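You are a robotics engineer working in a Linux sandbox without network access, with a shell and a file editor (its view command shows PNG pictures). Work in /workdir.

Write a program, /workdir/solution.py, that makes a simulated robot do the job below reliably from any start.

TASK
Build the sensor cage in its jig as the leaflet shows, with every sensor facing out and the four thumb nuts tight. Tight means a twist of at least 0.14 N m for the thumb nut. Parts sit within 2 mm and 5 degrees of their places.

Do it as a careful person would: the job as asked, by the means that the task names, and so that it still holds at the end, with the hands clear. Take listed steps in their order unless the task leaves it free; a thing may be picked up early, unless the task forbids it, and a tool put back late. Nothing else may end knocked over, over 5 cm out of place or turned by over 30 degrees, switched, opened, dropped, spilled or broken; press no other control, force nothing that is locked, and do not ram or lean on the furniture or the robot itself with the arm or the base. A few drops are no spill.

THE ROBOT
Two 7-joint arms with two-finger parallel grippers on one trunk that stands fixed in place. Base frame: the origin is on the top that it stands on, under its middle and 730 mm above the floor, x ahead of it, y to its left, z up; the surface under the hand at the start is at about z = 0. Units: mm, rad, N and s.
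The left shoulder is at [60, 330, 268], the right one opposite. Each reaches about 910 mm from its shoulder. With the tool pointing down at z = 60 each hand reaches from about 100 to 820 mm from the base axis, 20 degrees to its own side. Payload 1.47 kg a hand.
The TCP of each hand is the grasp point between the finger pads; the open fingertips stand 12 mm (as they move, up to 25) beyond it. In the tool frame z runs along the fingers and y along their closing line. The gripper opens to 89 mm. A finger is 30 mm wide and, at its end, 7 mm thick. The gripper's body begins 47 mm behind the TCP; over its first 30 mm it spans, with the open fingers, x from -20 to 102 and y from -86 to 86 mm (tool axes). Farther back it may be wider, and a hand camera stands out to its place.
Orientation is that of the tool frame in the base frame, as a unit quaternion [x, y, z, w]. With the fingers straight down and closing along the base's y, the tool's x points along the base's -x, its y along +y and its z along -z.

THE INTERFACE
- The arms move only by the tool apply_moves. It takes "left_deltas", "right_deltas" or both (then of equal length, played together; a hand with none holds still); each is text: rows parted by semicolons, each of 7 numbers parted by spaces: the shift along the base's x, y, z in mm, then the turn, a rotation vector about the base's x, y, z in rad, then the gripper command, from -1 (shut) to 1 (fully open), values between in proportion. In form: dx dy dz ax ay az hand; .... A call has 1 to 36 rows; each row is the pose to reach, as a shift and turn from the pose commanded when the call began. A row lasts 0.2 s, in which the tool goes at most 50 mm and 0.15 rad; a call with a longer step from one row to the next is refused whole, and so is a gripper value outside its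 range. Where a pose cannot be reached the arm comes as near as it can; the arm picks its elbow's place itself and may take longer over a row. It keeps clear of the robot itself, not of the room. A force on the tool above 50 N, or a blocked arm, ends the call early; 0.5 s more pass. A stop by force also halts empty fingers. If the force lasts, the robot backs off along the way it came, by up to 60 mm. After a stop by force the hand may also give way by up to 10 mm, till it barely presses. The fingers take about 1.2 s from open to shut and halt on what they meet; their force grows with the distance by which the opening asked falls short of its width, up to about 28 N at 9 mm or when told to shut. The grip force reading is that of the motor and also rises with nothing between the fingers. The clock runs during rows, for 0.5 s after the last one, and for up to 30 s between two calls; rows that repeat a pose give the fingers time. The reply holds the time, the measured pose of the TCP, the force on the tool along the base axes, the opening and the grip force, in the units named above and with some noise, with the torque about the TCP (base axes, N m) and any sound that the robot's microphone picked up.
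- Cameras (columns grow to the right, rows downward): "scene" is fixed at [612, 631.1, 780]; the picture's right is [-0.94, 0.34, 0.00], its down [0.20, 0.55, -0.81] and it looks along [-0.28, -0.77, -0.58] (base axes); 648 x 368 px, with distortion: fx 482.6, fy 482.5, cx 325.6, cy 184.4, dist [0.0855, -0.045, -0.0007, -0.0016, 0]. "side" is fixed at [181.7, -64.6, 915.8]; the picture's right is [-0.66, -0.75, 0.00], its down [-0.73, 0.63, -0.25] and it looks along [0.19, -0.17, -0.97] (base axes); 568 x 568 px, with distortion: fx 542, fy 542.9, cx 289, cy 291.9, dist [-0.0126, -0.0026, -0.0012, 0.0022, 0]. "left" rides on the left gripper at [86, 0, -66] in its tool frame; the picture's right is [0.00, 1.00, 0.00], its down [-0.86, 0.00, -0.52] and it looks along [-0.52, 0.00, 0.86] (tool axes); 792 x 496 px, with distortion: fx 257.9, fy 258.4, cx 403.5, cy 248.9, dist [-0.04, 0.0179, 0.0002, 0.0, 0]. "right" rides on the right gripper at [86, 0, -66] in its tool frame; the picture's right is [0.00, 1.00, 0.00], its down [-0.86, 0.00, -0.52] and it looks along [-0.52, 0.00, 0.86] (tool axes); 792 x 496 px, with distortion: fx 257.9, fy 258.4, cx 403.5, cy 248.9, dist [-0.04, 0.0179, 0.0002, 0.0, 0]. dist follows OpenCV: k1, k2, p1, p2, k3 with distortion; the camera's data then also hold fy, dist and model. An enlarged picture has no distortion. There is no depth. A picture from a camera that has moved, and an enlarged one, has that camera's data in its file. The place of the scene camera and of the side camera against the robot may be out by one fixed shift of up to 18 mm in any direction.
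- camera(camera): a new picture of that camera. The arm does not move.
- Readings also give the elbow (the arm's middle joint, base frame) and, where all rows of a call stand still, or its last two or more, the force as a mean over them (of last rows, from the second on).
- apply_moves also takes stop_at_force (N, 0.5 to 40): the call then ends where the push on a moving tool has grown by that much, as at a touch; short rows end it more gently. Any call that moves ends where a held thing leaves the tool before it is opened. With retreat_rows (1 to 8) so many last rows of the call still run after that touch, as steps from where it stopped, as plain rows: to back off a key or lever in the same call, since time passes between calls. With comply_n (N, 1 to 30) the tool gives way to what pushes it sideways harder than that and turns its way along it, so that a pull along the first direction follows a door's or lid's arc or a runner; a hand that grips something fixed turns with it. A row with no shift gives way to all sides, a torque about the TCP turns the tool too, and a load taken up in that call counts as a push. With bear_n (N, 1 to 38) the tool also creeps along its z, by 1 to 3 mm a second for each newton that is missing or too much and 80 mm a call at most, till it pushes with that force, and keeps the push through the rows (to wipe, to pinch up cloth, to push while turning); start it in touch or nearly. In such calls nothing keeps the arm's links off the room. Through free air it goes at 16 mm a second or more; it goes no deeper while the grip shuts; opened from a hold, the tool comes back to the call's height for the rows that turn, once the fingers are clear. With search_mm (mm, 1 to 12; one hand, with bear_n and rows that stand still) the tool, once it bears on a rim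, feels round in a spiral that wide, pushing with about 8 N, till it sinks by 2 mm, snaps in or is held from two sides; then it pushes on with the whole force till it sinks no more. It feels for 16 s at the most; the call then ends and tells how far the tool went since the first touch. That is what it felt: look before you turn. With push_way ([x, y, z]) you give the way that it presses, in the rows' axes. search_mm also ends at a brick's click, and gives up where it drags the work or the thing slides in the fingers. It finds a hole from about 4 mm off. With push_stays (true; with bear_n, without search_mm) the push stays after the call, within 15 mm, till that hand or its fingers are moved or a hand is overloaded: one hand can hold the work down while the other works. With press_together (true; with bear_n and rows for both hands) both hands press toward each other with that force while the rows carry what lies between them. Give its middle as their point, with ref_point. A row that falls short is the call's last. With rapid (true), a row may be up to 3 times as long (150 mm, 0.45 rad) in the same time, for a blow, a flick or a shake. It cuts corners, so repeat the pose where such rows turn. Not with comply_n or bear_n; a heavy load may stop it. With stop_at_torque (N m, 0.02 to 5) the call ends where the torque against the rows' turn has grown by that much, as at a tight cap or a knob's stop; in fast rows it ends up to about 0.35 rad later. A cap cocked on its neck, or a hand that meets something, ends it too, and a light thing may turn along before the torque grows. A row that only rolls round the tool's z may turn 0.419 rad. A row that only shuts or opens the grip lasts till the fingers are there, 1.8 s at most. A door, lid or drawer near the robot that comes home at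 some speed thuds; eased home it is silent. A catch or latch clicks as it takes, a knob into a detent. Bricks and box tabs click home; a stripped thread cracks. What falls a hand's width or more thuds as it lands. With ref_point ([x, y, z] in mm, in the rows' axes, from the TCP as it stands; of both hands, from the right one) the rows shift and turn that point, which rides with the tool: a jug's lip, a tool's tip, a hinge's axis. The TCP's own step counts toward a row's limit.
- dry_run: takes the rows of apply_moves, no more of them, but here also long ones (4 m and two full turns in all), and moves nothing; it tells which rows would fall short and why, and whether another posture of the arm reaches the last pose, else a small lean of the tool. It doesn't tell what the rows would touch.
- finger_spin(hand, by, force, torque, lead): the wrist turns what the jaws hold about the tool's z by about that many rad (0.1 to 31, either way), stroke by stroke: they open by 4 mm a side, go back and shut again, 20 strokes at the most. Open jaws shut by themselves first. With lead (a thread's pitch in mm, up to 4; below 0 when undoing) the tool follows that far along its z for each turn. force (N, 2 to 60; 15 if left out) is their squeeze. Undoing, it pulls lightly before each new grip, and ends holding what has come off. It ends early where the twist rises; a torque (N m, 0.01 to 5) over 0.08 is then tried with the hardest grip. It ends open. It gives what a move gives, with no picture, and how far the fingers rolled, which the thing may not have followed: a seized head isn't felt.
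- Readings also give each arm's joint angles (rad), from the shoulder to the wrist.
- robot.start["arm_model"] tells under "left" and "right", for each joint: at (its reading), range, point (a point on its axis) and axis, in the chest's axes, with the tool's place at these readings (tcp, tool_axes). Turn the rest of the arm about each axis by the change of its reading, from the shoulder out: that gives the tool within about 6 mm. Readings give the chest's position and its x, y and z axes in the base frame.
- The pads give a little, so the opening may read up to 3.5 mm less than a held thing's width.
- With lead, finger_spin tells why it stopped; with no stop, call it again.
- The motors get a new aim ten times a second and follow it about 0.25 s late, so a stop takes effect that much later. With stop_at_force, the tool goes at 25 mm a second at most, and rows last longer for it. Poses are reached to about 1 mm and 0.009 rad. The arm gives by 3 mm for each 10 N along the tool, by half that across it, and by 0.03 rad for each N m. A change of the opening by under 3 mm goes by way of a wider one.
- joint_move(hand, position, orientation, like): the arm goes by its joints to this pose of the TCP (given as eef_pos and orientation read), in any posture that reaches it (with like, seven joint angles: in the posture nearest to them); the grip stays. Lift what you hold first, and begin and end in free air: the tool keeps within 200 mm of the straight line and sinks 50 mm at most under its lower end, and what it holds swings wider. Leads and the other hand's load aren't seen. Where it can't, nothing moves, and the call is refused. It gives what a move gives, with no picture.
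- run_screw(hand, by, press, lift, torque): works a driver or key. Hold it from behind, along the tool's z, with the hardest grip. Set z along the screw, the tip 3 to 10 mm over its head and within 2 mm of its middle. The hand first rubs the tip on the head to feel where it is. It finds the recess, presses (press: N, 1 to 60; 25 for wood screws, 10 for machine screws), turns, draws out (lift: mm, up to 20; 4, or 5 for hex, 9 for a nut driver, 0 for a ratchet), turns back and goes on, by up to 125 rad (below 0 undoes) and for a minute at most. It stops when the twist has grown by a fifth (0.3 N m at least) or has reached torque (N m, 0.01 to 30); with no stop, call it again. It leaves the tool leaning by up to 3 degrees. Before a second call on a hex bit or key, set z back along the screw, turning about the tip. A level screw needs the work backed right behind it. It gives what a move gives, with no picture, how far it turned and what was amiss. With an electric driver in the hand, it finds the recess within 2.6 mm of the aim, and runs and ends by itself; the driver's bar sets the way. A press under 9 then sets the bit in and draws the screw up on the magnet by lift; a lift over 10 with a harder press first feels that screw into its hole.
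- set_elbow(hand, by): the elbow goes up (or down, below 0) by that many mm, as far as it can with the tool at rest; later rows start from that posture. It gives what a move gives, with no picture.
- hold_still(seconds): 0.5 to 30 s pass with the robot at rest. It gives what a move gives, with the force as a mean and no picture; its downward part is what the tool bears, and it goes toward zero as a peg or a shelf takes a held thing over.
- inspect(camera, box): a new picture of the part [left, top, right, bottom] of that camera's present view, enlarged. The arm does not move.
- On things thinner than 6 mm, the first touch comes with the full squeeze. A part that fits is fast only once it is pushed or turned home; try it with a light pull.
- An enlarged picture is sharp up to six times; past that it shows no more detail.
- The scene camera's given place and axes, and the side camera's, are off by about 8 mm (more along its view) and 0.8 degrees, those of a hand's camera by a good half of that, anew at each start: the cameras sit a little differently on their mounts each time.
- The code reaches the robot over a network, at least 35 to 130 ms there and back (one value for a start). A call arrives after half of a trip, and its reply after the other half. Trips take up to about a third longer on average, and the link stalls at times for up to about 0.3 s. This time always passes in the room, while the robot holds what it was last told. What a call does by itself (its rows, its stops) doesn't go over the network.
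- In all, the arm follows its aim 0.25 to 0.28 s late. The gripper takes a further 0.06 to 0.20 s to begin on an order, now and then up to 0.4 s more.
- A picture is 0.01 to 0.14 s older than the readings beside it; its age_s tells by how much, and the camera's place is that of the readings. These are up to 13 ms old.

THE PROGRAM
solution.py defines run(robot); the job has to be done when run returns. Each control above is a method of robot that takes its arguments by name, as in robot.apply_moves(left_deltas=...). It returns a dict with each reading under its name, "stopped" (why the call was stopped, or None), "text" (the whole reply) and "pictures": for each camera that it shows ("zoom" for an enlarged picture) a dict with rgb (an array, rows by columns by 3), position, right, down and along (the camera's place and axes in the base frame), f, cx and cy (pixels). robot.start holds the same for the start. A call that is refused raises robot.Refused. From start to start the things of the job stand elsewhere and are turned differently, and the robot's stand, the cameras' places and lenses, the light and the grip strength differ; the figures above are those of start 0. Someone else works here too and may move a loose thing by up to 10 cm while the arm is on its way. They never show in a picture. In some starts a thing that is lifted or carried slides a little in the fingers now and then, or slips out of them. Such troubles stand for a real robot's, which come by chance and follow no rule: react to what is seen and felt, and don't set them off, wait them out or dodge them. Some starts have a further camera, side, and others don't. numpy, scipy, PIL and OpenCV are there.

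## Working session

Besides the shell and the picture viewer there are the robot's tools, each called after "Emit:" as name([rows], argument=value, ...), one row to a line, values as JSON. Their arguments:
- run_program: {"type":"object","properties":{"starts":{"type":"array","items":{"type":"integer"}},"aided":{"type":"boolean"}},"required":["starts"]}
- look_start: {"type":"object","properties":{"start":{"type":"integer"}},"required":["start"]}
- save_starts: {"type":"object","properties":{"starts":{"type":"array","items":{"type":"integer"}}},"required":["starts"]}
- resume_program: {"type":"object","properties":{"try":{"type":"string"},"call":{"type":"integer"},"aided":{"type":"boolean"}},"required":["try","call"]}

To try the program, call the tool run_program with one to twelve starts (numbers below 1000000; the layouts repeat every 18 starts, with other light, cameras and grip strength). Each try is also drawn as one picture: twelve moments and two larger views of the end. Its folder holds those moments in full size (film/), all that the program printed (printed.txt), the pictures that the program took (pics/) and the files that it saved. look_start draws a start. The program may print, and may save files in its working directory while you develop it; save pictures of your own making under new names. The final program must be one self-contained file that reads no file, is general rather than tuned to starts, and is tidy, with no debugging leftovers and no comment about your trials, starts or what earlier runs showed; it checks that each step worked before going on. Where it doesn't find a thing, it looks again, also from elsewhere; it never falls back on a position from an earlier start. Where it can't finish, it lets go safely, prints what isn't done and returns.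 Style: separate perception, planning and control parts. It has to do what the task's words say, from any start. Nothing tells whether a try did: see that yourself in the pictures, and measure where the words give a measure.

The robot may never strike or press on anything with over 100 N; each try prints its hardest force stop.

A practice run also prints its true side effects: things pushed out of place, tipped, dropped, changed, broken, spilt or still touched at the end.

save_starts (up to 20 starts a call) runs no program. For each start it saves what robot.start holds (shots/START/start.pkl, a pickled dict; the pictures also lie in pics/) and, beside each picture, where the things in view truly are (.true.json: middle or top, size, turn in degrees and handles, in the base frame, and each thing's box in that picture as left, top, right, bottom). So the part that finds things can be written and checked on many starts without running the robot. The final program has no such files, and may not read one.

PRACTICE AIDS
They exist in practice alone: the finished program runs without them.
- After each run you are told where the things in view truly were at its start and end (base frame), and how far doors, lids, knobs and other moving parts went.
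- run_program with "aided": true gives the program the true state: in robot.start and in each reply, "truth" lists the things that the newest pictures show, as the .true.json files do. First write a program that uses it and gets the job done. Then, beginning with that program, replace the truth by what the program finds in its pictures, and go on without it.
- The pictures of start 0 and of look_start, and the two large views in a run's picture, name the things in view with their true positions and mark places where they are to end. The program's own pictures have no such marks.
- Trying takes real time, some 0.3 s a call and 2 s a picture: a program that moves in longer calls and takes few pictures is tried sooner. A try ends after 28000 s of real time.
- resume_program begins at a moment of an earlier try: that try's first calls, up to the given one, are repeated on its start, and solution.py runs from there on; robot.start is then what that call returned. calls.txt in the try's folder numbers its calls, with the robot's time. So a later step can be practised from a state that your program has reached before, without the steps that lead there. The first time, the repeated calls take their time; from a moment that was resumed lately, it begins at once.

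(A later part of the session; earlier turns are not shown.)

```bash
cd /workdir; md5sum solution.py; wc -l solution.py; ls runs/040_start228; cat runs/040_start228/printed.txt | tail -50
```

```text
b3bf33cd4ff5fdeec996ae99ca52c63a  solution.py
2197 solution.py
calls.txt
film
film.png
pics
printed.txt
solution.py
A sensor panel slipped out of the fingers.
A sensor panel slipped out of the fingers.
Trouble with a sensor panel: it is not where it was expected.
Trouble with a sensor panel: it is not where it was expected.
Trouble with a sensor panel: it is not where it was expected.
Trouble with a sensor panel: it is not where it was expected.
Trouble with a sensor panel: it is not where it was expected.
Trouble with a sensor panel: the fingers did not shut on it.
Trouble with a sensor panel: it is no longer there.
Trouble with a sensor panel: it is not where it was expected.
Trouble with a sensor panel: it is not where it was expected.
Trouble with a sensor panel: the fingers did not shut on it.
Trouble with a sensor panel: it is not where it was expected.
Trouble with a sensor panel: it is not where it was expected.
Trouble with a sensor panel: it is not where it was expected.
Not finished: a sensor panel could not be fitted. Still to be fitted: 0 x corner post, 1 x sensor panel, 1 x slip ring panel, 4 x thumb nut.
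```

View /workdir/runs/040_start228/film.png

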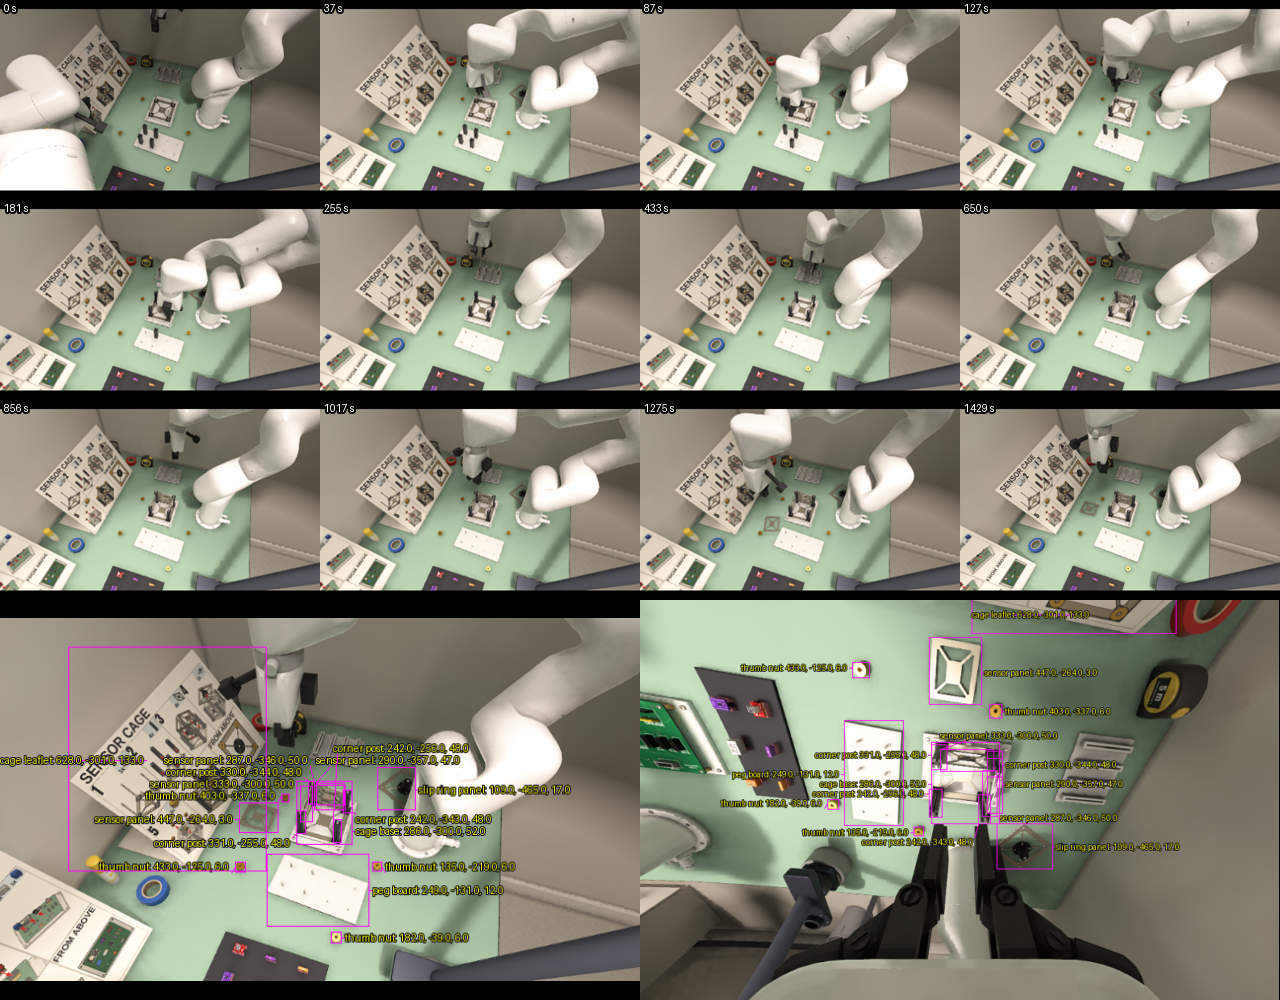

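```bash
cd /workdir; ls dev/src; wc -l dev/src/*; wc -l runs/040_start228/calls.txt; ls runs/040_start228/pics | wc -l; grep -n "Still to be fitted" -B60 -A30 solution.py | sed -n 1,200p
```

```text
a_geometry.py
b_parts.py
c_perception.py
d_search.py
e_kinds.py
f_kinematics.py
g_planner.py
h_control.py
i_task.py
   212 dev/src/a_geometry.py
   115 dev/src/b_parts.py
   243 dev/src/c_perception.py
   251 dev/src/d_search.py
   393 dev/src/e_kinds.py
    73 dev/src/f_kinematics.py
   346 dev/src/g_planner.py
   159 dev/src/h_control.py
   405 dev/src/i_task.py
  2197 total
644 runs/040_start228/calls.txt
416
2131-            raise Trouble('there is no room to turn it')
2132-        with self.trying(pickup.tool):
2133-            self.approach(kind, views, pickup)
2134-            tight = self.hand.screw(max(way, 0.0), pickup.angles)
2135-            self.release(pickup.pinch.opening)
2136-            if not tight:
2137-                raise Trouble('it does not come tight')
2138-
2139-    # ---------------------------------------------------------------- step by step
2140-
2141-    def step(self, kind):
2142-        """Looks at the next part: notes it as fitted if it is, and takes it further if not."""
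2143-        guess = self.loose[kind].pop(0)
2144-        self.doubt = kind.middle(guess)
2145-        part, views = self.examine(kind, guess)
2146-        seat, place = min(self.free_seats(kind).items(), key=lambda seat: gap(seat[1], part))
2147-        if kind.sits(part, place) and (not isinstance(kind, Nut) or seat in self.tight):
2148-            self.fitted[kind][seat] = part
2149-        elif isinstance(kind, Nut) and kind.sits(part, place, kind.entry + 2):
2150-            self.loose[kind].insert(0, place)
2151-            self.tighten(kind, place, part[2, 3] - place[2, 3], views)
2152-            self.tight.add(seat)
2153-        else:
2154-            self.loose[kind].insert(0, part)
2155-            self.loose[kind][0] = self.carry(kind, part, views)
2156-        self.doubt = None
2157-
2158-    def fit_all(self, kind):
2159-        elsewhere = itertools.cycle(apply(self.jig, np.c_[np.vstack([(0, 0), circle(170, sides=5)]), np.zeros(6)]))
2160-        patience = self.PATIENCE
2161-        while self.free_seats(kind):
2162-            if not patience:
2163-                raise Trouble(f'a {kind.name} could not be fitted')
2164-            done = len(self.fitted[kind])
2165-            try:
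2166-                if self.doubt is not None or not self.loose[kind]:
2167-                    place, self.doubt = next(elsewhere) if self.doubt is None else self.doubt, None
2168-                    self.hunt(kind, place)
2169-                else:
2170-                    self.step(kind)
2171-            except Dropped:
2172-                print(f'A {kind.name} slipped out of the fingers.')
2173-                self.load, self.doubt = NO_LOAD, self.hand.pose[:3, 3]
2174-                self.lost[kind] = [self.loose[kind].pop(0)]
2175-            except (Trouble, self.robot.Refused) as trouble:
2176-                print(f'Trouble with a {kind.name}: {trouble}.')
2177-                if self.hand.held_width is not None:
2178-                    self.stand_clear()
2179-            patience = patience - 1 if len(self.fitted[kind]) == done else self.PATIENCE
2180-
2181-    def build(self):
2182-        try:
2183-            self.get_ready()
2184-            self.take_stock()
2185-            for kind in self.kinds:
2186-                self.fit_all(kind)
2187-            print('The cage is built and its four thumb nuts are tight.')
2188-        except (Trouble, self.robot.Refused) as trouble:
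2189-            counts = ', '.join(f'{len(kind.seats(np.eye(4))) - len(self.fitted[kind])} x {kind.name}'
2190-                               for kind in self.kinds)
2191:            print(f'Not finished: {trouble}. Still to be fitted: {counts}.')
2192-        with contextlib.suppress(Trouble, self.robot.Refused):
2193-            self.stand_clear()
2194-
2195-
2196-def run(robot):
2197-    Builder(robot).build()
```

```bash
cd /workdir; head -c 3000 runs/040_start228/calls.txt; echo; grep -n "^class \|^def \|^    def " solution.py
```

```text
1 2.6 s apply_moves
2 5.0 s apply_moves
3 7.0 s joint_move
4 8.3 s joint_move
5 8.4 s camera
6 11.5 s joint_move
7 11.6 s camera
8 14.8 s joint_move
9 14.9 s camera
10 17.7 s joint_move
11 17.8 s camera
12 19.8 s joint_move
13 19.9 s camera
14 21.8 s joint_move
15 21.9 s camera
16 23.9 s joint_move
17 23.9 s camera
18 25.9 s joint_move
19 26.0 s camera
20 27.9 s joint_move
21 28.0 s camera
22 31.4 s joint_move
23 31.5 s inspect
24 34.5 s joint_move
25 34.6 s inspect
26 36.5 s joint_move
27 36.6 s inspect
28 39.7 s joint_move
29 39.8 s inspect
30 42.8 s joint_move
31 42.9 s inspect
32 47.8 s joint_move
33 47.9 s inspect
34 49.9 s joint_move
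35 50.0 s inspect
36 52.3 s joint_move
37 54.5 s apply_moves
38 54.7 s inspect
39 55.9 s apply_moves
40 58.7 s apply_moves
41 60.5 s apply_moves
42 62.2 s apply_moves
43 63.7 s apply_moves
44 65.3 s apply_moves
45 65.4 s inspect
46 67.4 s joint_move
47 67.5 s inspect
48 69.0 s apply_moves
49 70.4 s apply_moves
50 72.8 s apply_moves
51 73.8 s apply_moves
52 77.6 s apply_moves
53 82.0 s apply_moves
54 85.2 s apply_moves
55 87.2 s apply_moves
56 88.4 s apply_moves
57 89.7 s apply_moves
58 91.3 s joint_move
59 91.4 s inspect
60 93.7 s joint_move
61 93.8 s inspect
62 96.9 s joint_move
63 97.0 s inspect
64 98.8 s joint_move
65 98.9 s inspect
66 101.3 s joint_move
67 103.6 s apply_moves
68 103.7 s inspect
69 104.9 s apply_moves
70 107.7 s apply_moves
71 109.9 s apply_moves
72 111.7 s apply_moves
73 113.1 s apply_moves
74 114.7 s apply_moves
75 114.8 s inspect
76 117.2 s joint_move
77 117.3 s inspect
78 118.7 s apply_moves
79 120.1 s apply_moves
80 122.5 s apply_moves
81 123.5 s apply_moves
82 127.3 s apply_moves
83 131.7 s apply_moves
84 134.9 s apply_moves
85 136.9 s apply_moves
86 138.1 s apply_moves
87 139.4 s apply_moves
88 140.9 s joint_move
89 141.0 s inspect
90 143.4 s joint_move
91 143.5 s inspect
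92 146.7 s joint_move
93 146.8 s inspect
94 148.7 s joint_move
95 148.8 s inspect
96 151.4 s joint_move
97 153.6 s apply_moves
98 153.7 s inspect
99 154.9 s apply_moves
100 157.7 s apply_moves
101 159.3 s apply_moves
102 161.1 s apply_moves
103 162.6 s apply_moves
104 164.2 s apply_moves
105 164.3 s inspect
106 166.3 s joint_move
107 166.4 s inspect
108 167.8 s apply_moves
109 169.2 s apply_moves
110 171.6 s apply_moves
111 172.6 s apply_moves
112 176.4 s apply_moves
113 180.8 s apply_moves
114 184.0 s apply_moves
115 186.0 s apply_moves
116 187.2 s apply_moves
117 188.5 s apply_moves
118 189.6 s joint_move
119 189.8 s inspect
120 191.6 s joint_move
121 191.7 s inspect
122 194.9 s joint_move
123 195.0 s inspect
124 197.0 s joint_move
125 197.1 s inspect
126 201.6 s joint_move
127 203.9 s apply_moves
128 204.0 s inspect
129 205.2 s apply_moves
130 208.1 s apply_moves
131 209.8 s apply_moves
132 211.6 s apply_moves
133 213.0 s apply_moves
134 214.6 s apply_moves
135 214.7 s inspect
136 217.2 s joint_move
137 217.3 s inspect
138 218.7 s apply_moves
139 220.1 s apply_moves
140 222.5 s apply_moves
141 223.5 s apply_moves

21:class Trouble(Exception):
29:def pose(position=(0, 0, 0), rotvec=(0, 0, 0)):
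36:def upright(x, y, z=0.0, yaw=0.0):
40:def turn_about(point, rotvec):
46:def inverse(T):
53:def apply(T, points):
57:def raised(T, height):
61:def rotvec_of(R):
65:def aligning(a, b):
71:def tilt_of(T):
75:def wrap(angle, period=2 * math.pi):
79:def unit(v):
83:def first(items):
87:def gap(A, B):
97:class Solid:
100:    def __init__(self, lower, upper, tone=LIGHT):
115:    def moved(self, T, tone=None):
118:    def distance(self, points):
121:    def hit(self, eye, rays):
135:def prism(corners, z0, z1, tone=LIGHT):
139:def box(x0, x1, y0, y1, z0, z1, tone=LIGHT):
143:def circle(radius, x=0.0, y=0.0, sides=24):
148:def cone(x, y, z0, z1, r0, r1, tone=LIGHT, sides=24):
153:def disc(z, radius, tone):
157:def band(inner, outer, z0, z1, tone=LIGHT):
163:def placed(solids, T, tone=None):
167:def fourfold(solids):
171:class Shape:
174:    def __init__(self, solids, spacing):
185:    def outline(self, at, eye, others=()):
236:def jig_solids():
245:def post_solids():
247:    def leg(half, z):
258:def panel_solids():
272:def lid_solids():
284:def nut_solids():
306:def finger_reach(opening):
311:def finger_solids(opening, tone=HIDES):
321:def palm_solids():
332:class View:
335:    def __init__(self, picture, opening, mount):
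350:    def camera(self):
353:    def pixels(self, points):
365:    def project(self, points):
369:    def open_to_view(self):
378:class Eye:
381:    def __init__(self, robot, hand):
385:    def wide(self):
389:    def close(self, points):
401:def sample(image, pixels, border=cv2.BORDER_REPLICATE):
406:class EdgeMatch:
409:    def __init__(self, view, shape, at, camera, reach, scenery):
429:    def _scan(self, along, sign, span):
445:    def misfit(self, at, camera):
451:def adjust(views, shape, poses, spread, reaches, scenery=()):
483:def fit(views, shape, guess, spread, reaches, scenery=(), frame=None):
490:    def moved(values):
498:def scan(views, shape, guess, slack, scenery=(), frame=None):
517:    def evidence(trials, step):
543:def calibrate(views, jig, mount, reaches, sightings=()):
550:    def split(values):
553:    def poses(values, view):
557:    def disagreement(values):
575:class TopView:
578:    def __init__(self, views, low, high, cell, frame=np.eye(4)):
582:    def layers(self, height, feature):
594:    def mean(self, height, feature):
600:    def stencil(self, polygons, yaw, radius):
610:    def average(self, image, polygons, yaw=0.0):
614:    def value_at(self, image, point):
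617:    def shifted(self, image, offset):
622:    def along_edges(self, field, segments, yaw):
637:    def peaks(self, score_at, yaws, count, apart):
652:def rectangle(half_x, half_y):
656:def sides_of(polygon):
664:def brightness(rgb):
668:def yellowness(rgb):
673:def hue(rgb):
678:def edge_field(rgb):
686:def turns(period, step):
690:def free_spots(top, jig, shoulder):
703:def search_jig(top):
707:    def score_at(yaw):
718:def sight_jig(views, around, radius):
728:def search_posts(top, count):
745:def search_lying_posts(top, height, count):
750:    def score_at(yaw):
761:def search_flat_panels(top, height, count):
767:    def score_at(yaw):
774:def search_lid(top, count):
784:def search_slanted(views, middle, sides, period):
798:def search_rack(top, count):
807:def yellow_spots(top, height):
812:def search_nuts(top, count):
826:class Pinch(NamedTuple):
839:def corners(jig, height):
843:def is_upright(part):
847:def stands(part):
851:def distinct(sightings, kind):
860:def squeezed(hold, pinch):
870:class Kind:
880:    def bounds(self, part, margin=0.0):
885:    def middle(self, part):
888:    def foot(self, part):
891:    def apart(self, part, other):
894:    def turned(self, part, rotvec):
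897:    def straightened(self, part):
901:    def stance(self, up, middle, yaw):
904:    def variants(self, guess):
908:    def slanted(self, views, middle):
912:    def leads_at_cage(self, views, place):
917:    def merit(self, support, part, top):
921:    def twins(self, part):
925:    def parting_pinches(self, part):
929:    def refine(self, views, guess, reaches, scenery):
932:    def locate(self, views, guess, scenery):
938:    def in_fingers(self, view, hold):
953:    def in_fingers_again(self, view, hold):
957:    def cover(self, part):
961:    def oriented(self, views, part):
964:    def seatings(self, seat):
967:    def reserve(self, seat):
971:    def sits(self, part, seat):
975:    def rests(self, spot):
981:    def props(self, seat):
985:    def topple(self, rest):
990:class Post(Kind):
997:    def guesses(self, top):
1000:    def leads(self, top, homes):
1008:    def variants(self, guess):
1011:    def twins(self, part):
1014:    def seats(self, jig):
1018:class Panel(Kind):
1034:    def guesses(self, top):
1038:    def leads(self, top, homes):
1046:    def slanted(self, views, middle):
1049:    def apart(self, part, other):
1054:    def parting_pinches(self, part):
1060:    def foot(self, part):
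1063:    def in_fingers_again(self, view, hold):
1072:    def cover(self, part):
1075:    def oriented(self, views, part):
1081:    def seats(self, jig):
1084:    def seatings(self, seat):
1087:    def reserve(self, seat):
1091:    def props(self, seat):
1096:    def topple(self, rest):
1100:class Lid(Kind):
1115:    def guesses(self, top):
1118:    def leads(self, top, homes):
1126:    def slanted(self, views, middle):
1130:    def seats(self, jig):
1133:    def topple(self, rest):
1137:class Nut(Kind):
1147:    def guesses(self, top):
1150:    def leads(self, top, homes):
1156:    def variants(self, guess):
1162:    def merit(self, support, part, top):
1166:    def twins(self, part):
1170:    def seats(self, jig):
1173:    def seatings(self, seat):
1176:    def sits(self, part, seat, height=2.0):
1179:    def topple(self, rest):
1183:def face_seen(view, panel):
1187:def board_patch(view, panel, xs, y, zs):
1194:def sensor_evidence(views, panel):
1204:def pin_evidence(views, panel):
1219:def tool_at(position, side):
1224:def about(axis, angles):
1228:class Kinematics:
1231:    def __init__(self, start, name):
1243:    def forward(self, angles):
1251:    def postures(self, target):
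1275:    def room(self, angles):
1279:    def bearing(self, point):
1282:    def outward(self, point, radius):
1302:def finger_points(opening):
1306:def drawn_back(tool, distance):
1310:def wrist_side(angles):
1315:def clearance(solids, points):
1319:def crowding(distance, berth):
1324:class Space:
1327:    def __init__(self, kinematics):
1334:    def hub(self):
1338:    def vantage(self, point):
1346:    def top(self):
1349:    def over(self, tool, load=NO_LOAD):
1354:    def beyond(self, points):
1358:    def is_on_bench(self, point):
1363:    def near(self, points, margin):
1368:    def risk(self, tool, opening=30):
1383:    def strains(self, tool):
1408:    def visit(self, poses, start, wrist=None):
1423:    def is_clear(self, postures, load):
1435:    def routes(self, start, goal, load):
1446:    def looks(self, tool, start, best_turn):
1463:class Pickup(NamedTuple):
1471:class Delivery(NamedTuple):
1483:def grasps_of(kind, part, pinches):
1506:def wound(tool, nut, angle):
1511:def lean_of(tool):
1515:def stops_from(rest):
1520:class Planner:
1523:    def __init__(self, space, kind, seats, spots):
1531:    def grasps(self, part, pinches=()):
1535:    def pickups(self, part, start, pinches=()):
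1546:    def by_ease(self, part, start):
1555:    def looks(self, part, start):
1565:    def twist(self, nut, start):
1575:    def letting_go(self, target, hold, pinch):
1590:    def delivery(self, part, tool, pinch, start, limit=math.inf, stops=2):
1612:    def onward(self, rest, start):
1619:    def plan(self, part, start, limit=math.inf, stops=2, pinches=()):
1643:class Dropped(Trouble):
1647:def between(start, end, share):
1653:class Hand:
1659:    def __init__(self, robot, name):
1665:    def note(self, reply, aim=None):
1681:    def rows(self, poses):
1685:    def follow(self, poses, **options):
1694:    def move(self, target, step=30.0, **options):
1711:    def tuck_elbow(self):
1721:    def reach(self, target):
1726:    def is_guided(self, across):
1735:    def swing(self, target, angles):
1744:    def screw(self, way, posture):
1757:    def wind_back(self, target, angles, posture):
1766:    def set_opening(self, opening):
1770:    def open(self, opening):
1774:    def grip(self, width):
1781:    def lift(self):
1801:class Builder:
1804:    def __init__(self, robot):
1821:    def free_seats(self, kind):
1824:    def stand_ins(self, kind, part):
1830:    def scenery(self, kind, part):
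1834:    def is_possible(self, kind, part):
1840:    def planner(self, kind, part):
1847:    def rise(self):
1852:    def travel(self, target, angles):
1862:    def trying(self, tool):
1872:    def release(self, opening):
1877:    def get_ready(self):
1886:    def stand_clear(self):
1895:    def ring(self, centre, height, bearings):
1903:    def look_round(self, centre, height=310, bearings=np.arange(-2.5, 2.6, 1.0)):
1909:    def survey(self, views):
1915:    def measure_jig(self, near):
1936:    def take_stock(self):
1955:    def follow_up(self, kind, leads, top):
1962:    def hunt(self, kind, place):
1986:    def examine(self, kind, guess):
2001:    def approach(self, kind, views, pickup):
2023:    def pick(self, kind, views, pickup):
2039:    def in_hand(self, kind, hold, again=False):
2051:    def set_down(self, goal):
2055:    def enter(self, kind, seat, hold):
2070:    def push_home(self, kind, goal, delivery):
2082:    def insert(self, kind, hold, delivery):
2092:    def deliver(self, kind, planner, hold, pinch):
2106:    def carry(self, kind, part, views):
2127:    def tighten(self, kind, seat, way, views):
2141:    def step(self, kind):
2158:    def fit_all(self, kind):
2181:    def build(self):
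2196:def run(robot):
```

```bash
cd /workdir; sed -n 1795,2140p solution.py
```

```text
# ======================================================================================

FEELERS = ((0, 0), (0, 0.6), (0, -0.6), (1, 0), (-1, 0), (0, 1.2), (0, -1.2),   # offsets in a seat's frame
           (0, 1.8), (0, -1.8), (2, 0), (-2, 0), (0, 2.4), (0, -2.4))


class Builder:
    PATIENCE = 30       # steps that may go by without a part being fitted

    def __init__(self, robot):
        self.robot = robot
        self.hand, self.idle_hand = Hand(robot, 'right'), Hand(robot, 'left')
        self.arm = self.hand.arm
        self.eye, self.space = Eye(robot, self.hand), Space(self.arm)
        self.kinds = [Post(), Panel(), Lid(), Nut()]
        self.homes = {kind: [] for kind in self.kinds}      # where the parts were laid out
        self.loose = {kind: [] for kind in self.kinds}      # where they are believed to be, the next one first
        self.lost = {kind: [] for kind in self.kinds}       # where one stood before it slipped, and may again
        self.fitted = {kind: {} for kind in self.kinds}     # by the number of the seat
        self.tight, self.mistaken = set(), []
        self.jig, self.spots, self.load = None, [], NO_LOAD
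        self.doubt = None                                   # a place where things may not be as believed
        self.caught_more = False                            # whether the last grip was wider than its part

    # ---------------------------------------------------------------- what is where

    def free_seats(self, kind):
        return {number: seat for number, seat in enumerate(kind.seats(self.jig)) if number not in self.fitted[kind]}

    def stand_ins(self, kind, part):
        """Rough solids for the known parts, other than this one."""
        return [solid for other_kind in self.kinds
                for other in (*self.loose[other_kind], *self.fitted[other_kind].values())
                if other_kind is not kind or kind.apart(part, other) for solid in placed(other_kind.stand_in, other)]

    def scenery(self, kind, part):
        solids = placed(JIG_STAND_IN, self.jig, HIDES) + self.stand_ins(kind, part)
        return [solid for solid in solids if np.linalg.norm(solid.centre - kind.middle(part)) < 130] + kind.cover(part)

    def is_possible(self, kind, part):
        """Whether a loose part can be there: on the near bench, and neither in the jig's plate nor in a fitted part."""
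        middle = kind.middle(part)
        return (self.space.is_on_bench(middle) and JIG_STAND_IN[0].distance(apply(inverse(self.jig), middle)) > 3
                and all(kind.apart(part, other) for other in self.fitted[kind].values()))

    def planner(self, kind, part):
        """A planner for this part, among all the others."""
        self.space.things = placed(JIG_STAND_IN, self.jig) + self.stand_ins(kind, part)
        return Planner(self.space, kind, self.free_seats(kind), self.spots)

    # ---------------------------------------------------------------- getting about

    def rise(self):
        clear = self.space.over(self.hand.aim, self.load)
        if clear[2, 3] > self.hand.aim[2, 3] + 4 and not self.hand.move(clear):
            raise Trouble('the hand could not rise')

    def travel(self, target, angles):
        self.rise()
        for route in self.space.routes(self.hand.angles, angles, self.load) if angles is not None else ():
            with contextlib.suppress(self.robot.Refused):
                for waypoint in route:
                    self.hand.swing(self.arm.forward(waypoint)[0], waypoint)
                return self.hand.swing(target, angles)
        raise Trouble('the arm found no way there')

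    @contextlib.contextmanager
    def trying(self, tool):
        """Notes a pose of the tool that leads to trouble, so that later plans avoid it."""
        try:
            yield
        except Dropped:
            raise
        except Trouble:
            self.space.failed.append(tool)
            raise

    def release(self, opening):
        self.hand.open(opening)
        self.load = NO_LOAD
        self.hand.move(drawn_back(self.hand.aim, BACK_OFF))

    def get_ready(self):
        """Parks the left hand in front of its own shoulder, and brings the right one over the work."""
        left, right = self.idle_hand, self.hand
        left.move(pose(left.arm.shoulder * (1, 1, 0) + (290, 0, 330))
                  @ upright(0, 0, 0, -left.arm.bearing(left.pose[:3, 3])) @ pose(rotvec=rotvec_of(left.pose)), 45)
        right.open(4)
        angles = np.r_[self.space.visit([tool_at(self.space.hub + 320 * Z, 0)], right.angles)[1][:6], right.angles[6]]
        right.swing(self.arm.forward(angles)[0], angles)

    def stand_clear(self):
        """Lets go of anything held on the first thing below, and takes the hand up and away."""
        if self.hand.held_width is not None:
            self.hand.move(raised(self.hand.aim, -self.hand.aim[2, 3]), 4, stop_at_force=4)
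            self.release(min(self.hand.held_width + 12, Hand.WIDEST))
        next(self.ring(self.space.hub, 300, [0]), None)

    # ---------------------------------------------------------------- looking round

    def ring(self, centre, height, bearings):
        """Takes the hand over a place, with the camera at each bearing from straight out that it can get to."""
        for bearing in sorted(bearings, key=lambda bearing: bearing * np.sign(self.hand.angles[6])):
            target = tool_at((*centre[:2], height), self.arm.bearing(centre) + bearing)
            with contextlib.suppress(Trouble):
                self.travel(target, self.space.visit([target], self.hand.angles)[1])
                yield bearing

    def look_round(self, centre, height=310, bearings=np.arange(-2.5, 2.6, 1.0)):
        views = [self.eye.wide() for _ in self.ring(centre, height, bearings)]
        if len(views) < 2:
            raise Trouble('the hand could not look round')
        return views

    def survey(self, views):
        """The bench round the jig as seen from above."""
        top = TopView(views, self.jig[:2, 3] - (380, 340), self.jig[:2, 3] + (250, 380), 2.0)
        self.spots = free_spots(top, self.jig, self.arm.shoulder)
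        return top

    def measure_jig(self, near):
        """Finds the exact place of the jig and of the camera on its mount. Gives wide views of the bench."""
        eye, self.space.middle = self.eye, near
        views = self.look_round(self.space.hub)
        seen = sight_jig(views, near, 110)
        if len(seen) < 2:
            raise Trouble('the jig was not seen again')
        wide, sightings = zip(*seen)
        jig, eye.mount, _ = calibrate(wide, sightings[0], np.eye(4), (4, 3, 2, 1.5), sightings)
        outline = apply(jig, list(itertools.product((-56, 56), (-56, 56), (SOCKET_FLOOR, BOLT_TOP))))
        close = []
        for height, bearings in ((260, (-1, 1)), (175, (-2, 0, 2))):
            close += [eye.close(outline) for _ in self.ring(self.arm.outward(jig[:3, 3], 240), height, bearings)]
        jig, eye.mount, support = calibrate(close, jig, eye.mount, (2, 1, 0.6, 0.4))
        if support < 0.55:
            raise Trouble('the jig could not be measured')
        self.jig, self.space.middle, self.hand.elbow_limit = jig, jig[:3, 3], jig[1, 3] - ELBOW_ROOM - 10
        for view in views:
            view.mount = eye.mount
        return views

    def take_stock(self):
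        """Finds the jig, from other places if need be, and then the parts round it."""
        hub = self.space.hub
        for shift, height in (((0, 0), 310), ((-30, -60), 270), ((40, 90), 270), ((0, 0), 240)):
            try:
                centre = self.arm.outward(hub + (*shift, 0), 270)
                seen = sight_jig(self.look_round(centre, height, (-2.1, 0, 2.1)), centre, 280)
                if seen:
                    top = self.survey(self.measure_jig(seen[0][1][:3, 3]))
                    break
            except Trouble as trouble:
                print(f'Looking again: {trouble}.')
        else:
            raise Trouble('the jig was not found')
        for kind in self.kinds:
            guesses = [guess for guess in kind.guesses(top) if gap(guess, self.jig) > 70]
            self.homes[kind] = guesses[:len(self.free_seats(kind))]
            self.loose[kind] = list(self.homes[kind])

    def follow_up(self, kind, leads, top):
        """(merit, pose) for the leads that hold up best."""
        scans = [scan(top.views, kind.shape, guess, slack, kind.cover(guess)) for guess, slack in leads]
        for _, part in distinct([found for found in scans if self.is_possible(kind, found[1])], kind)[:12]:
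            support, part = kind.refine(top.views, part, (2, 1.2), self.scenery(kind, part))
            yield kind.merit(support, part, top), part

    def hunt(self, kind, place):
        """Looks round a place for the parts of this kind that are not yet fitted, however they lie."""
        def mistakes(part):
            return sum(not kind.apart(part, other) for other in self.mistaken)

        def believed(least):
            merits = [(merit - 0.12 * mistakes(part), part) for merit, part in sightings]
            return [part for merit, part in distinct(merits, kind) if merit >= least][:len(seats)]

        def rank(part):
            """Near ones come first, and a leaning one before what it may lean on."""
            return np.linalg.norm(kind.middle(part)[:2] - place[:2]) + 25 * is_upright(part) + 60 * mistakes(part)

        self.hand.move(raised(self.hand.aim, max(0.0, 240 - self.hand.aim[2, 3])))
        self.hand.open(4)
        views = self.look_round(self.space.vantage(place), 240)
        top, seats = self.survey(views), self.free_seats(kind).values()
        leads = [*kind.leads(top, self.homes[kind]), *((part, STRAY_SLACK) for part in (*self.loose[kind], *seats))]
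        sightings = [(0.5, part) for part in self.loose[kind]] + list(self.follow_up(kind, leads, top))
        if len(believed(0.5)) < len(seats) and gap(pose(place), self.jig) < 110:
            sightings += self.follow_up(kind, kind.leads_at_cage(views, place), top)
        sightings += [(0.48, part) for part in self.lost[kind]]
        self.loose[kind] = sorted(believed(0.35), key=rank)

    def examine(self, kind, guess):
        """Looks closely from two sides. Gives the part's pose and the views."""
        views = []
        for look, angles in self.planner(kind, guess).looks(guess, self.hand.angles):
            with contextlib.suppress(Trouble), self.trying(look):
                self.travel(look, angles)
                views.append(self.eye.close(kind.bounds(guess, max(kind.slack) + 4)))
        support, part = kind.locate(views, guess, self.scenery(kind, guess)) if views else (0, None)
        if support < 0.45:
            self.mistaken.append(guess)
            raise Trouble('it is not where it was expected')
        return kind.oriented(views, part), views

    # ---------------------------------------------------------------- picking

    def approach(self, kind, views, pickup):
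        """Brings the open fingers round the part, after a last look. Gives the part's pose."""
        hand, pinch, part, scenery = self.hand, pickup.pinch, pickup.part, self.scenery(kind, pickup.part)
        self.travel(self.space.over(drawn_back(pickup.tool, BACK_OFF)), pickup.angles)
        hand.set_opening(pinch.opening)
        hand.reach(drawn_back(pickup.tool, BACK_OFF))
        view = self.eye.close(kind.bounds(part, 6))
        if kind.refine([view], part, (2.5, 1.2, 0.6), scenery)[0] < 0.3:
            raise Trouble('it is no longer there')
        part = kind.straightened(kind.refine([*views, view], part, (2, 1, 0.6), scenery)[1])
        grasp = part @ inverse(pickup.part) @ pickup.tool
        hand.move(drawn_back(grasp, BACK_OFF - 10))
        hand.move(grasp, 4, stop_at_force=6)
        if np.linalg.norm(hand.pose[:3, 3] - grasp[:3, 3]) > (6 if hand.stopped else 4):
            if hand.fell_short:
                self.doubt = None
            hand.move(drawn_back(grasp, BACK_OFF))
            raise Trouble('the fingers did not get there')
        if pinch.floor == 0:
            hand.move(raised(hand.aim, -6), 1, stop_at_force=3)
        return part

    def pick(self, kind, views, pickup):
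        """Takes up the part; gives its pose in the tool's frame."""
        hand, pinch = self.hand, pickup.pinch
        part = self.approach(kind, views, pickup)
        try:
            hand.grip(pinch.width)
            hold = squeezed(inverse(hand.pose) @ part, pinch)
            self.load = kind.bounds(hold)
            hand.lift()
        except Trouble:
            self.caught_more = hand.opening > pinch.width + 1
            self.release(pinch.opening)
            raise
        self.rise()
        return self.in_hand(kind, hold)

    def in_hand(self, kind, hold, again=False):
        """The part's pose in the tool's frame, corrected if it has moved in the fingers."""
        part = self.hand.pose @ hold
        view = self.eye.close(np.vstack([kind.bounds(part, 10), kind.bounds(raised(part, -kind.slide))]))
        support, seen = (kind.in_fingers_again if again else kind.in_fingers)(view, hold)
        if support > 0.45 and np.linalg.norm(kind.bounds(seen) - kind.bounds(hold), axis=1).max() > 2.5:
            hold = seen
        self.load = kind.bounds(hold)
        return hold

    # ---------------------------------------------------------------- placing

    def set_down(self, goal):
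        self.hand.move(raised(goal, 25), 10, stop_at_force=4)
        self.hand.move(raised(goal, -1), 1.5, stop_at_force=4)

    def enter(self, kind, seat, hold):
        """Feels round for the way into the seat. Gives the goal of the tool as corrected by that, or None."""
        hand, goal = self.hand, seat @ inverse(hold)
        hand.move(raised(goal, self.hand.aim[2, 3] - goal[2, 3]))
        hand.reach(raised(goal, kind.entry + 20))
        if not hand.move(raised(goal, kind.entry + 4), 2, stop_at_force=5):     # it hangs lower than it was seen to
            goal = raised(goal, hand.pose[2, 3] - goal[2, 3] - kind.entry)
        for offset in FEELERS:
            aim = pose(seat[:3, :2] @ offset) @ goal
            hand.move(raised(aim, kind.entry + 4), 3)
            hand.move(raised(aim, kind.entry - 6), 0.7, stop_at_force=5)
            if hand.pose[2, 3] - goal[2, 3] < kind.entry - kind.way_in:
                return aim
        return None

    def push_home(self, kind, goal, delivery):
        """Takes a part that has entered its seat as far as the hand is to take it. Tells whether it can be let go."""
        hand, short = self.hand, delivery.let_go[2, 3] - delivery.part[2, 3]
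        if isinstance(kind, Nut):
            hand.follow([wound(hand.aim, delivery.part, angle) for angle in np.linspace(0, FIRST_TURN, 7)])
            return True
        if short > 1:
            return hand.move(raised(goal, short), 4, stop_at_force=12) and hand.is_guided(delivery.part[:3, 1])
        if kind.entry < 20 or hand.move(raised(goal, 8), 4, stop_at_force=12):
            hand.move(raised(goal, -4), 1, stop_at_force=10)
        return hand.pose[2, 3] - goal[2, 3] < max(3, kind.entry - 25)

    def insert(self, kind, hold, delivery):
        for again in (False, True):
            hold = self.in_hand(kind, hold, again)
            self.rise()
            goal = self.enter(kind, delivery.part, hold)
            if goal is not None and self.push_home(kind, goal, delivery):
                return
            self.rise()
        raise Trouble('it does not go in')

    def deliver(self, kind, planner, hold, pinch):
        """Takes the part to a seat or sets it aside; gives its pose there."""
        delivery = planner.delivery(self.hand.pose @ hold, self.hand.pose, pinch, self.hand.angles)
        if delivery.part is None:
            raise Trouble('there is nowhere to take it')
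        goal = delivery.let_go @ inverse(hold)
        with self.trying(goal):
            self.travel(self.space.over(goal, self.load), delivery.angles)
            if delivery.seat is None:
                self.set_down(goal)
            else:
                self.insert(kind, hold, delivery)
        return delivery.part

    def carry(self, kind, part, views):
        """Takes a part on towards its seat, or back if that fails. Gives its new pose."""
        planner = self.planner(kind, part)
        pinches, self.caught_more = kind.parting_pinches(part) if self.caught_more else (), False
        pickup = planner.plan(kind.straightened(part), self.hand.angles, pinches=pinches)[1]
        if pickup is None:
            self.mistaken.append(part)
            raise Trouble('there is no way to carry it')
        with self.trying(pickup.tool):
            hold = self.pick(kind, views, pickup)
        try:
            part = self.deliver(kind, planner, hold, pickup.pinch)
        except Dropped:
            raise
        except Trouble as trouble:
            print(f'Putting the {kind.name} back: {trouble}.')
            self.travel(self.space.over(pickup.tool, self.load), pickup.angles)
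            self.set_down(pickup.tool)
        self.release(pickup.pinch.opening)
        return part

    def tighten(self, kind, seat, way, views):
        """Runs a nut that is `way` mm over its seat down the bolt till the twist is reached."""
        pickup = self.planner(kind, seat).twist(raised(seat, way), self.hand.angles)
        if pickup.tool is None:
            raise Trouble('there is no room to turn it')
        with self.trying(pickup.tool):
            self.approach(kind, views, pickup)
            tight = self.hand.screw(max(way, 0.0), pickup.angles)
            self.release(pickup.pinch.opening)
            if not tight:
                raise Trouble('it does not come tight')

    # ---------------------------------------------------------------- step by step
```

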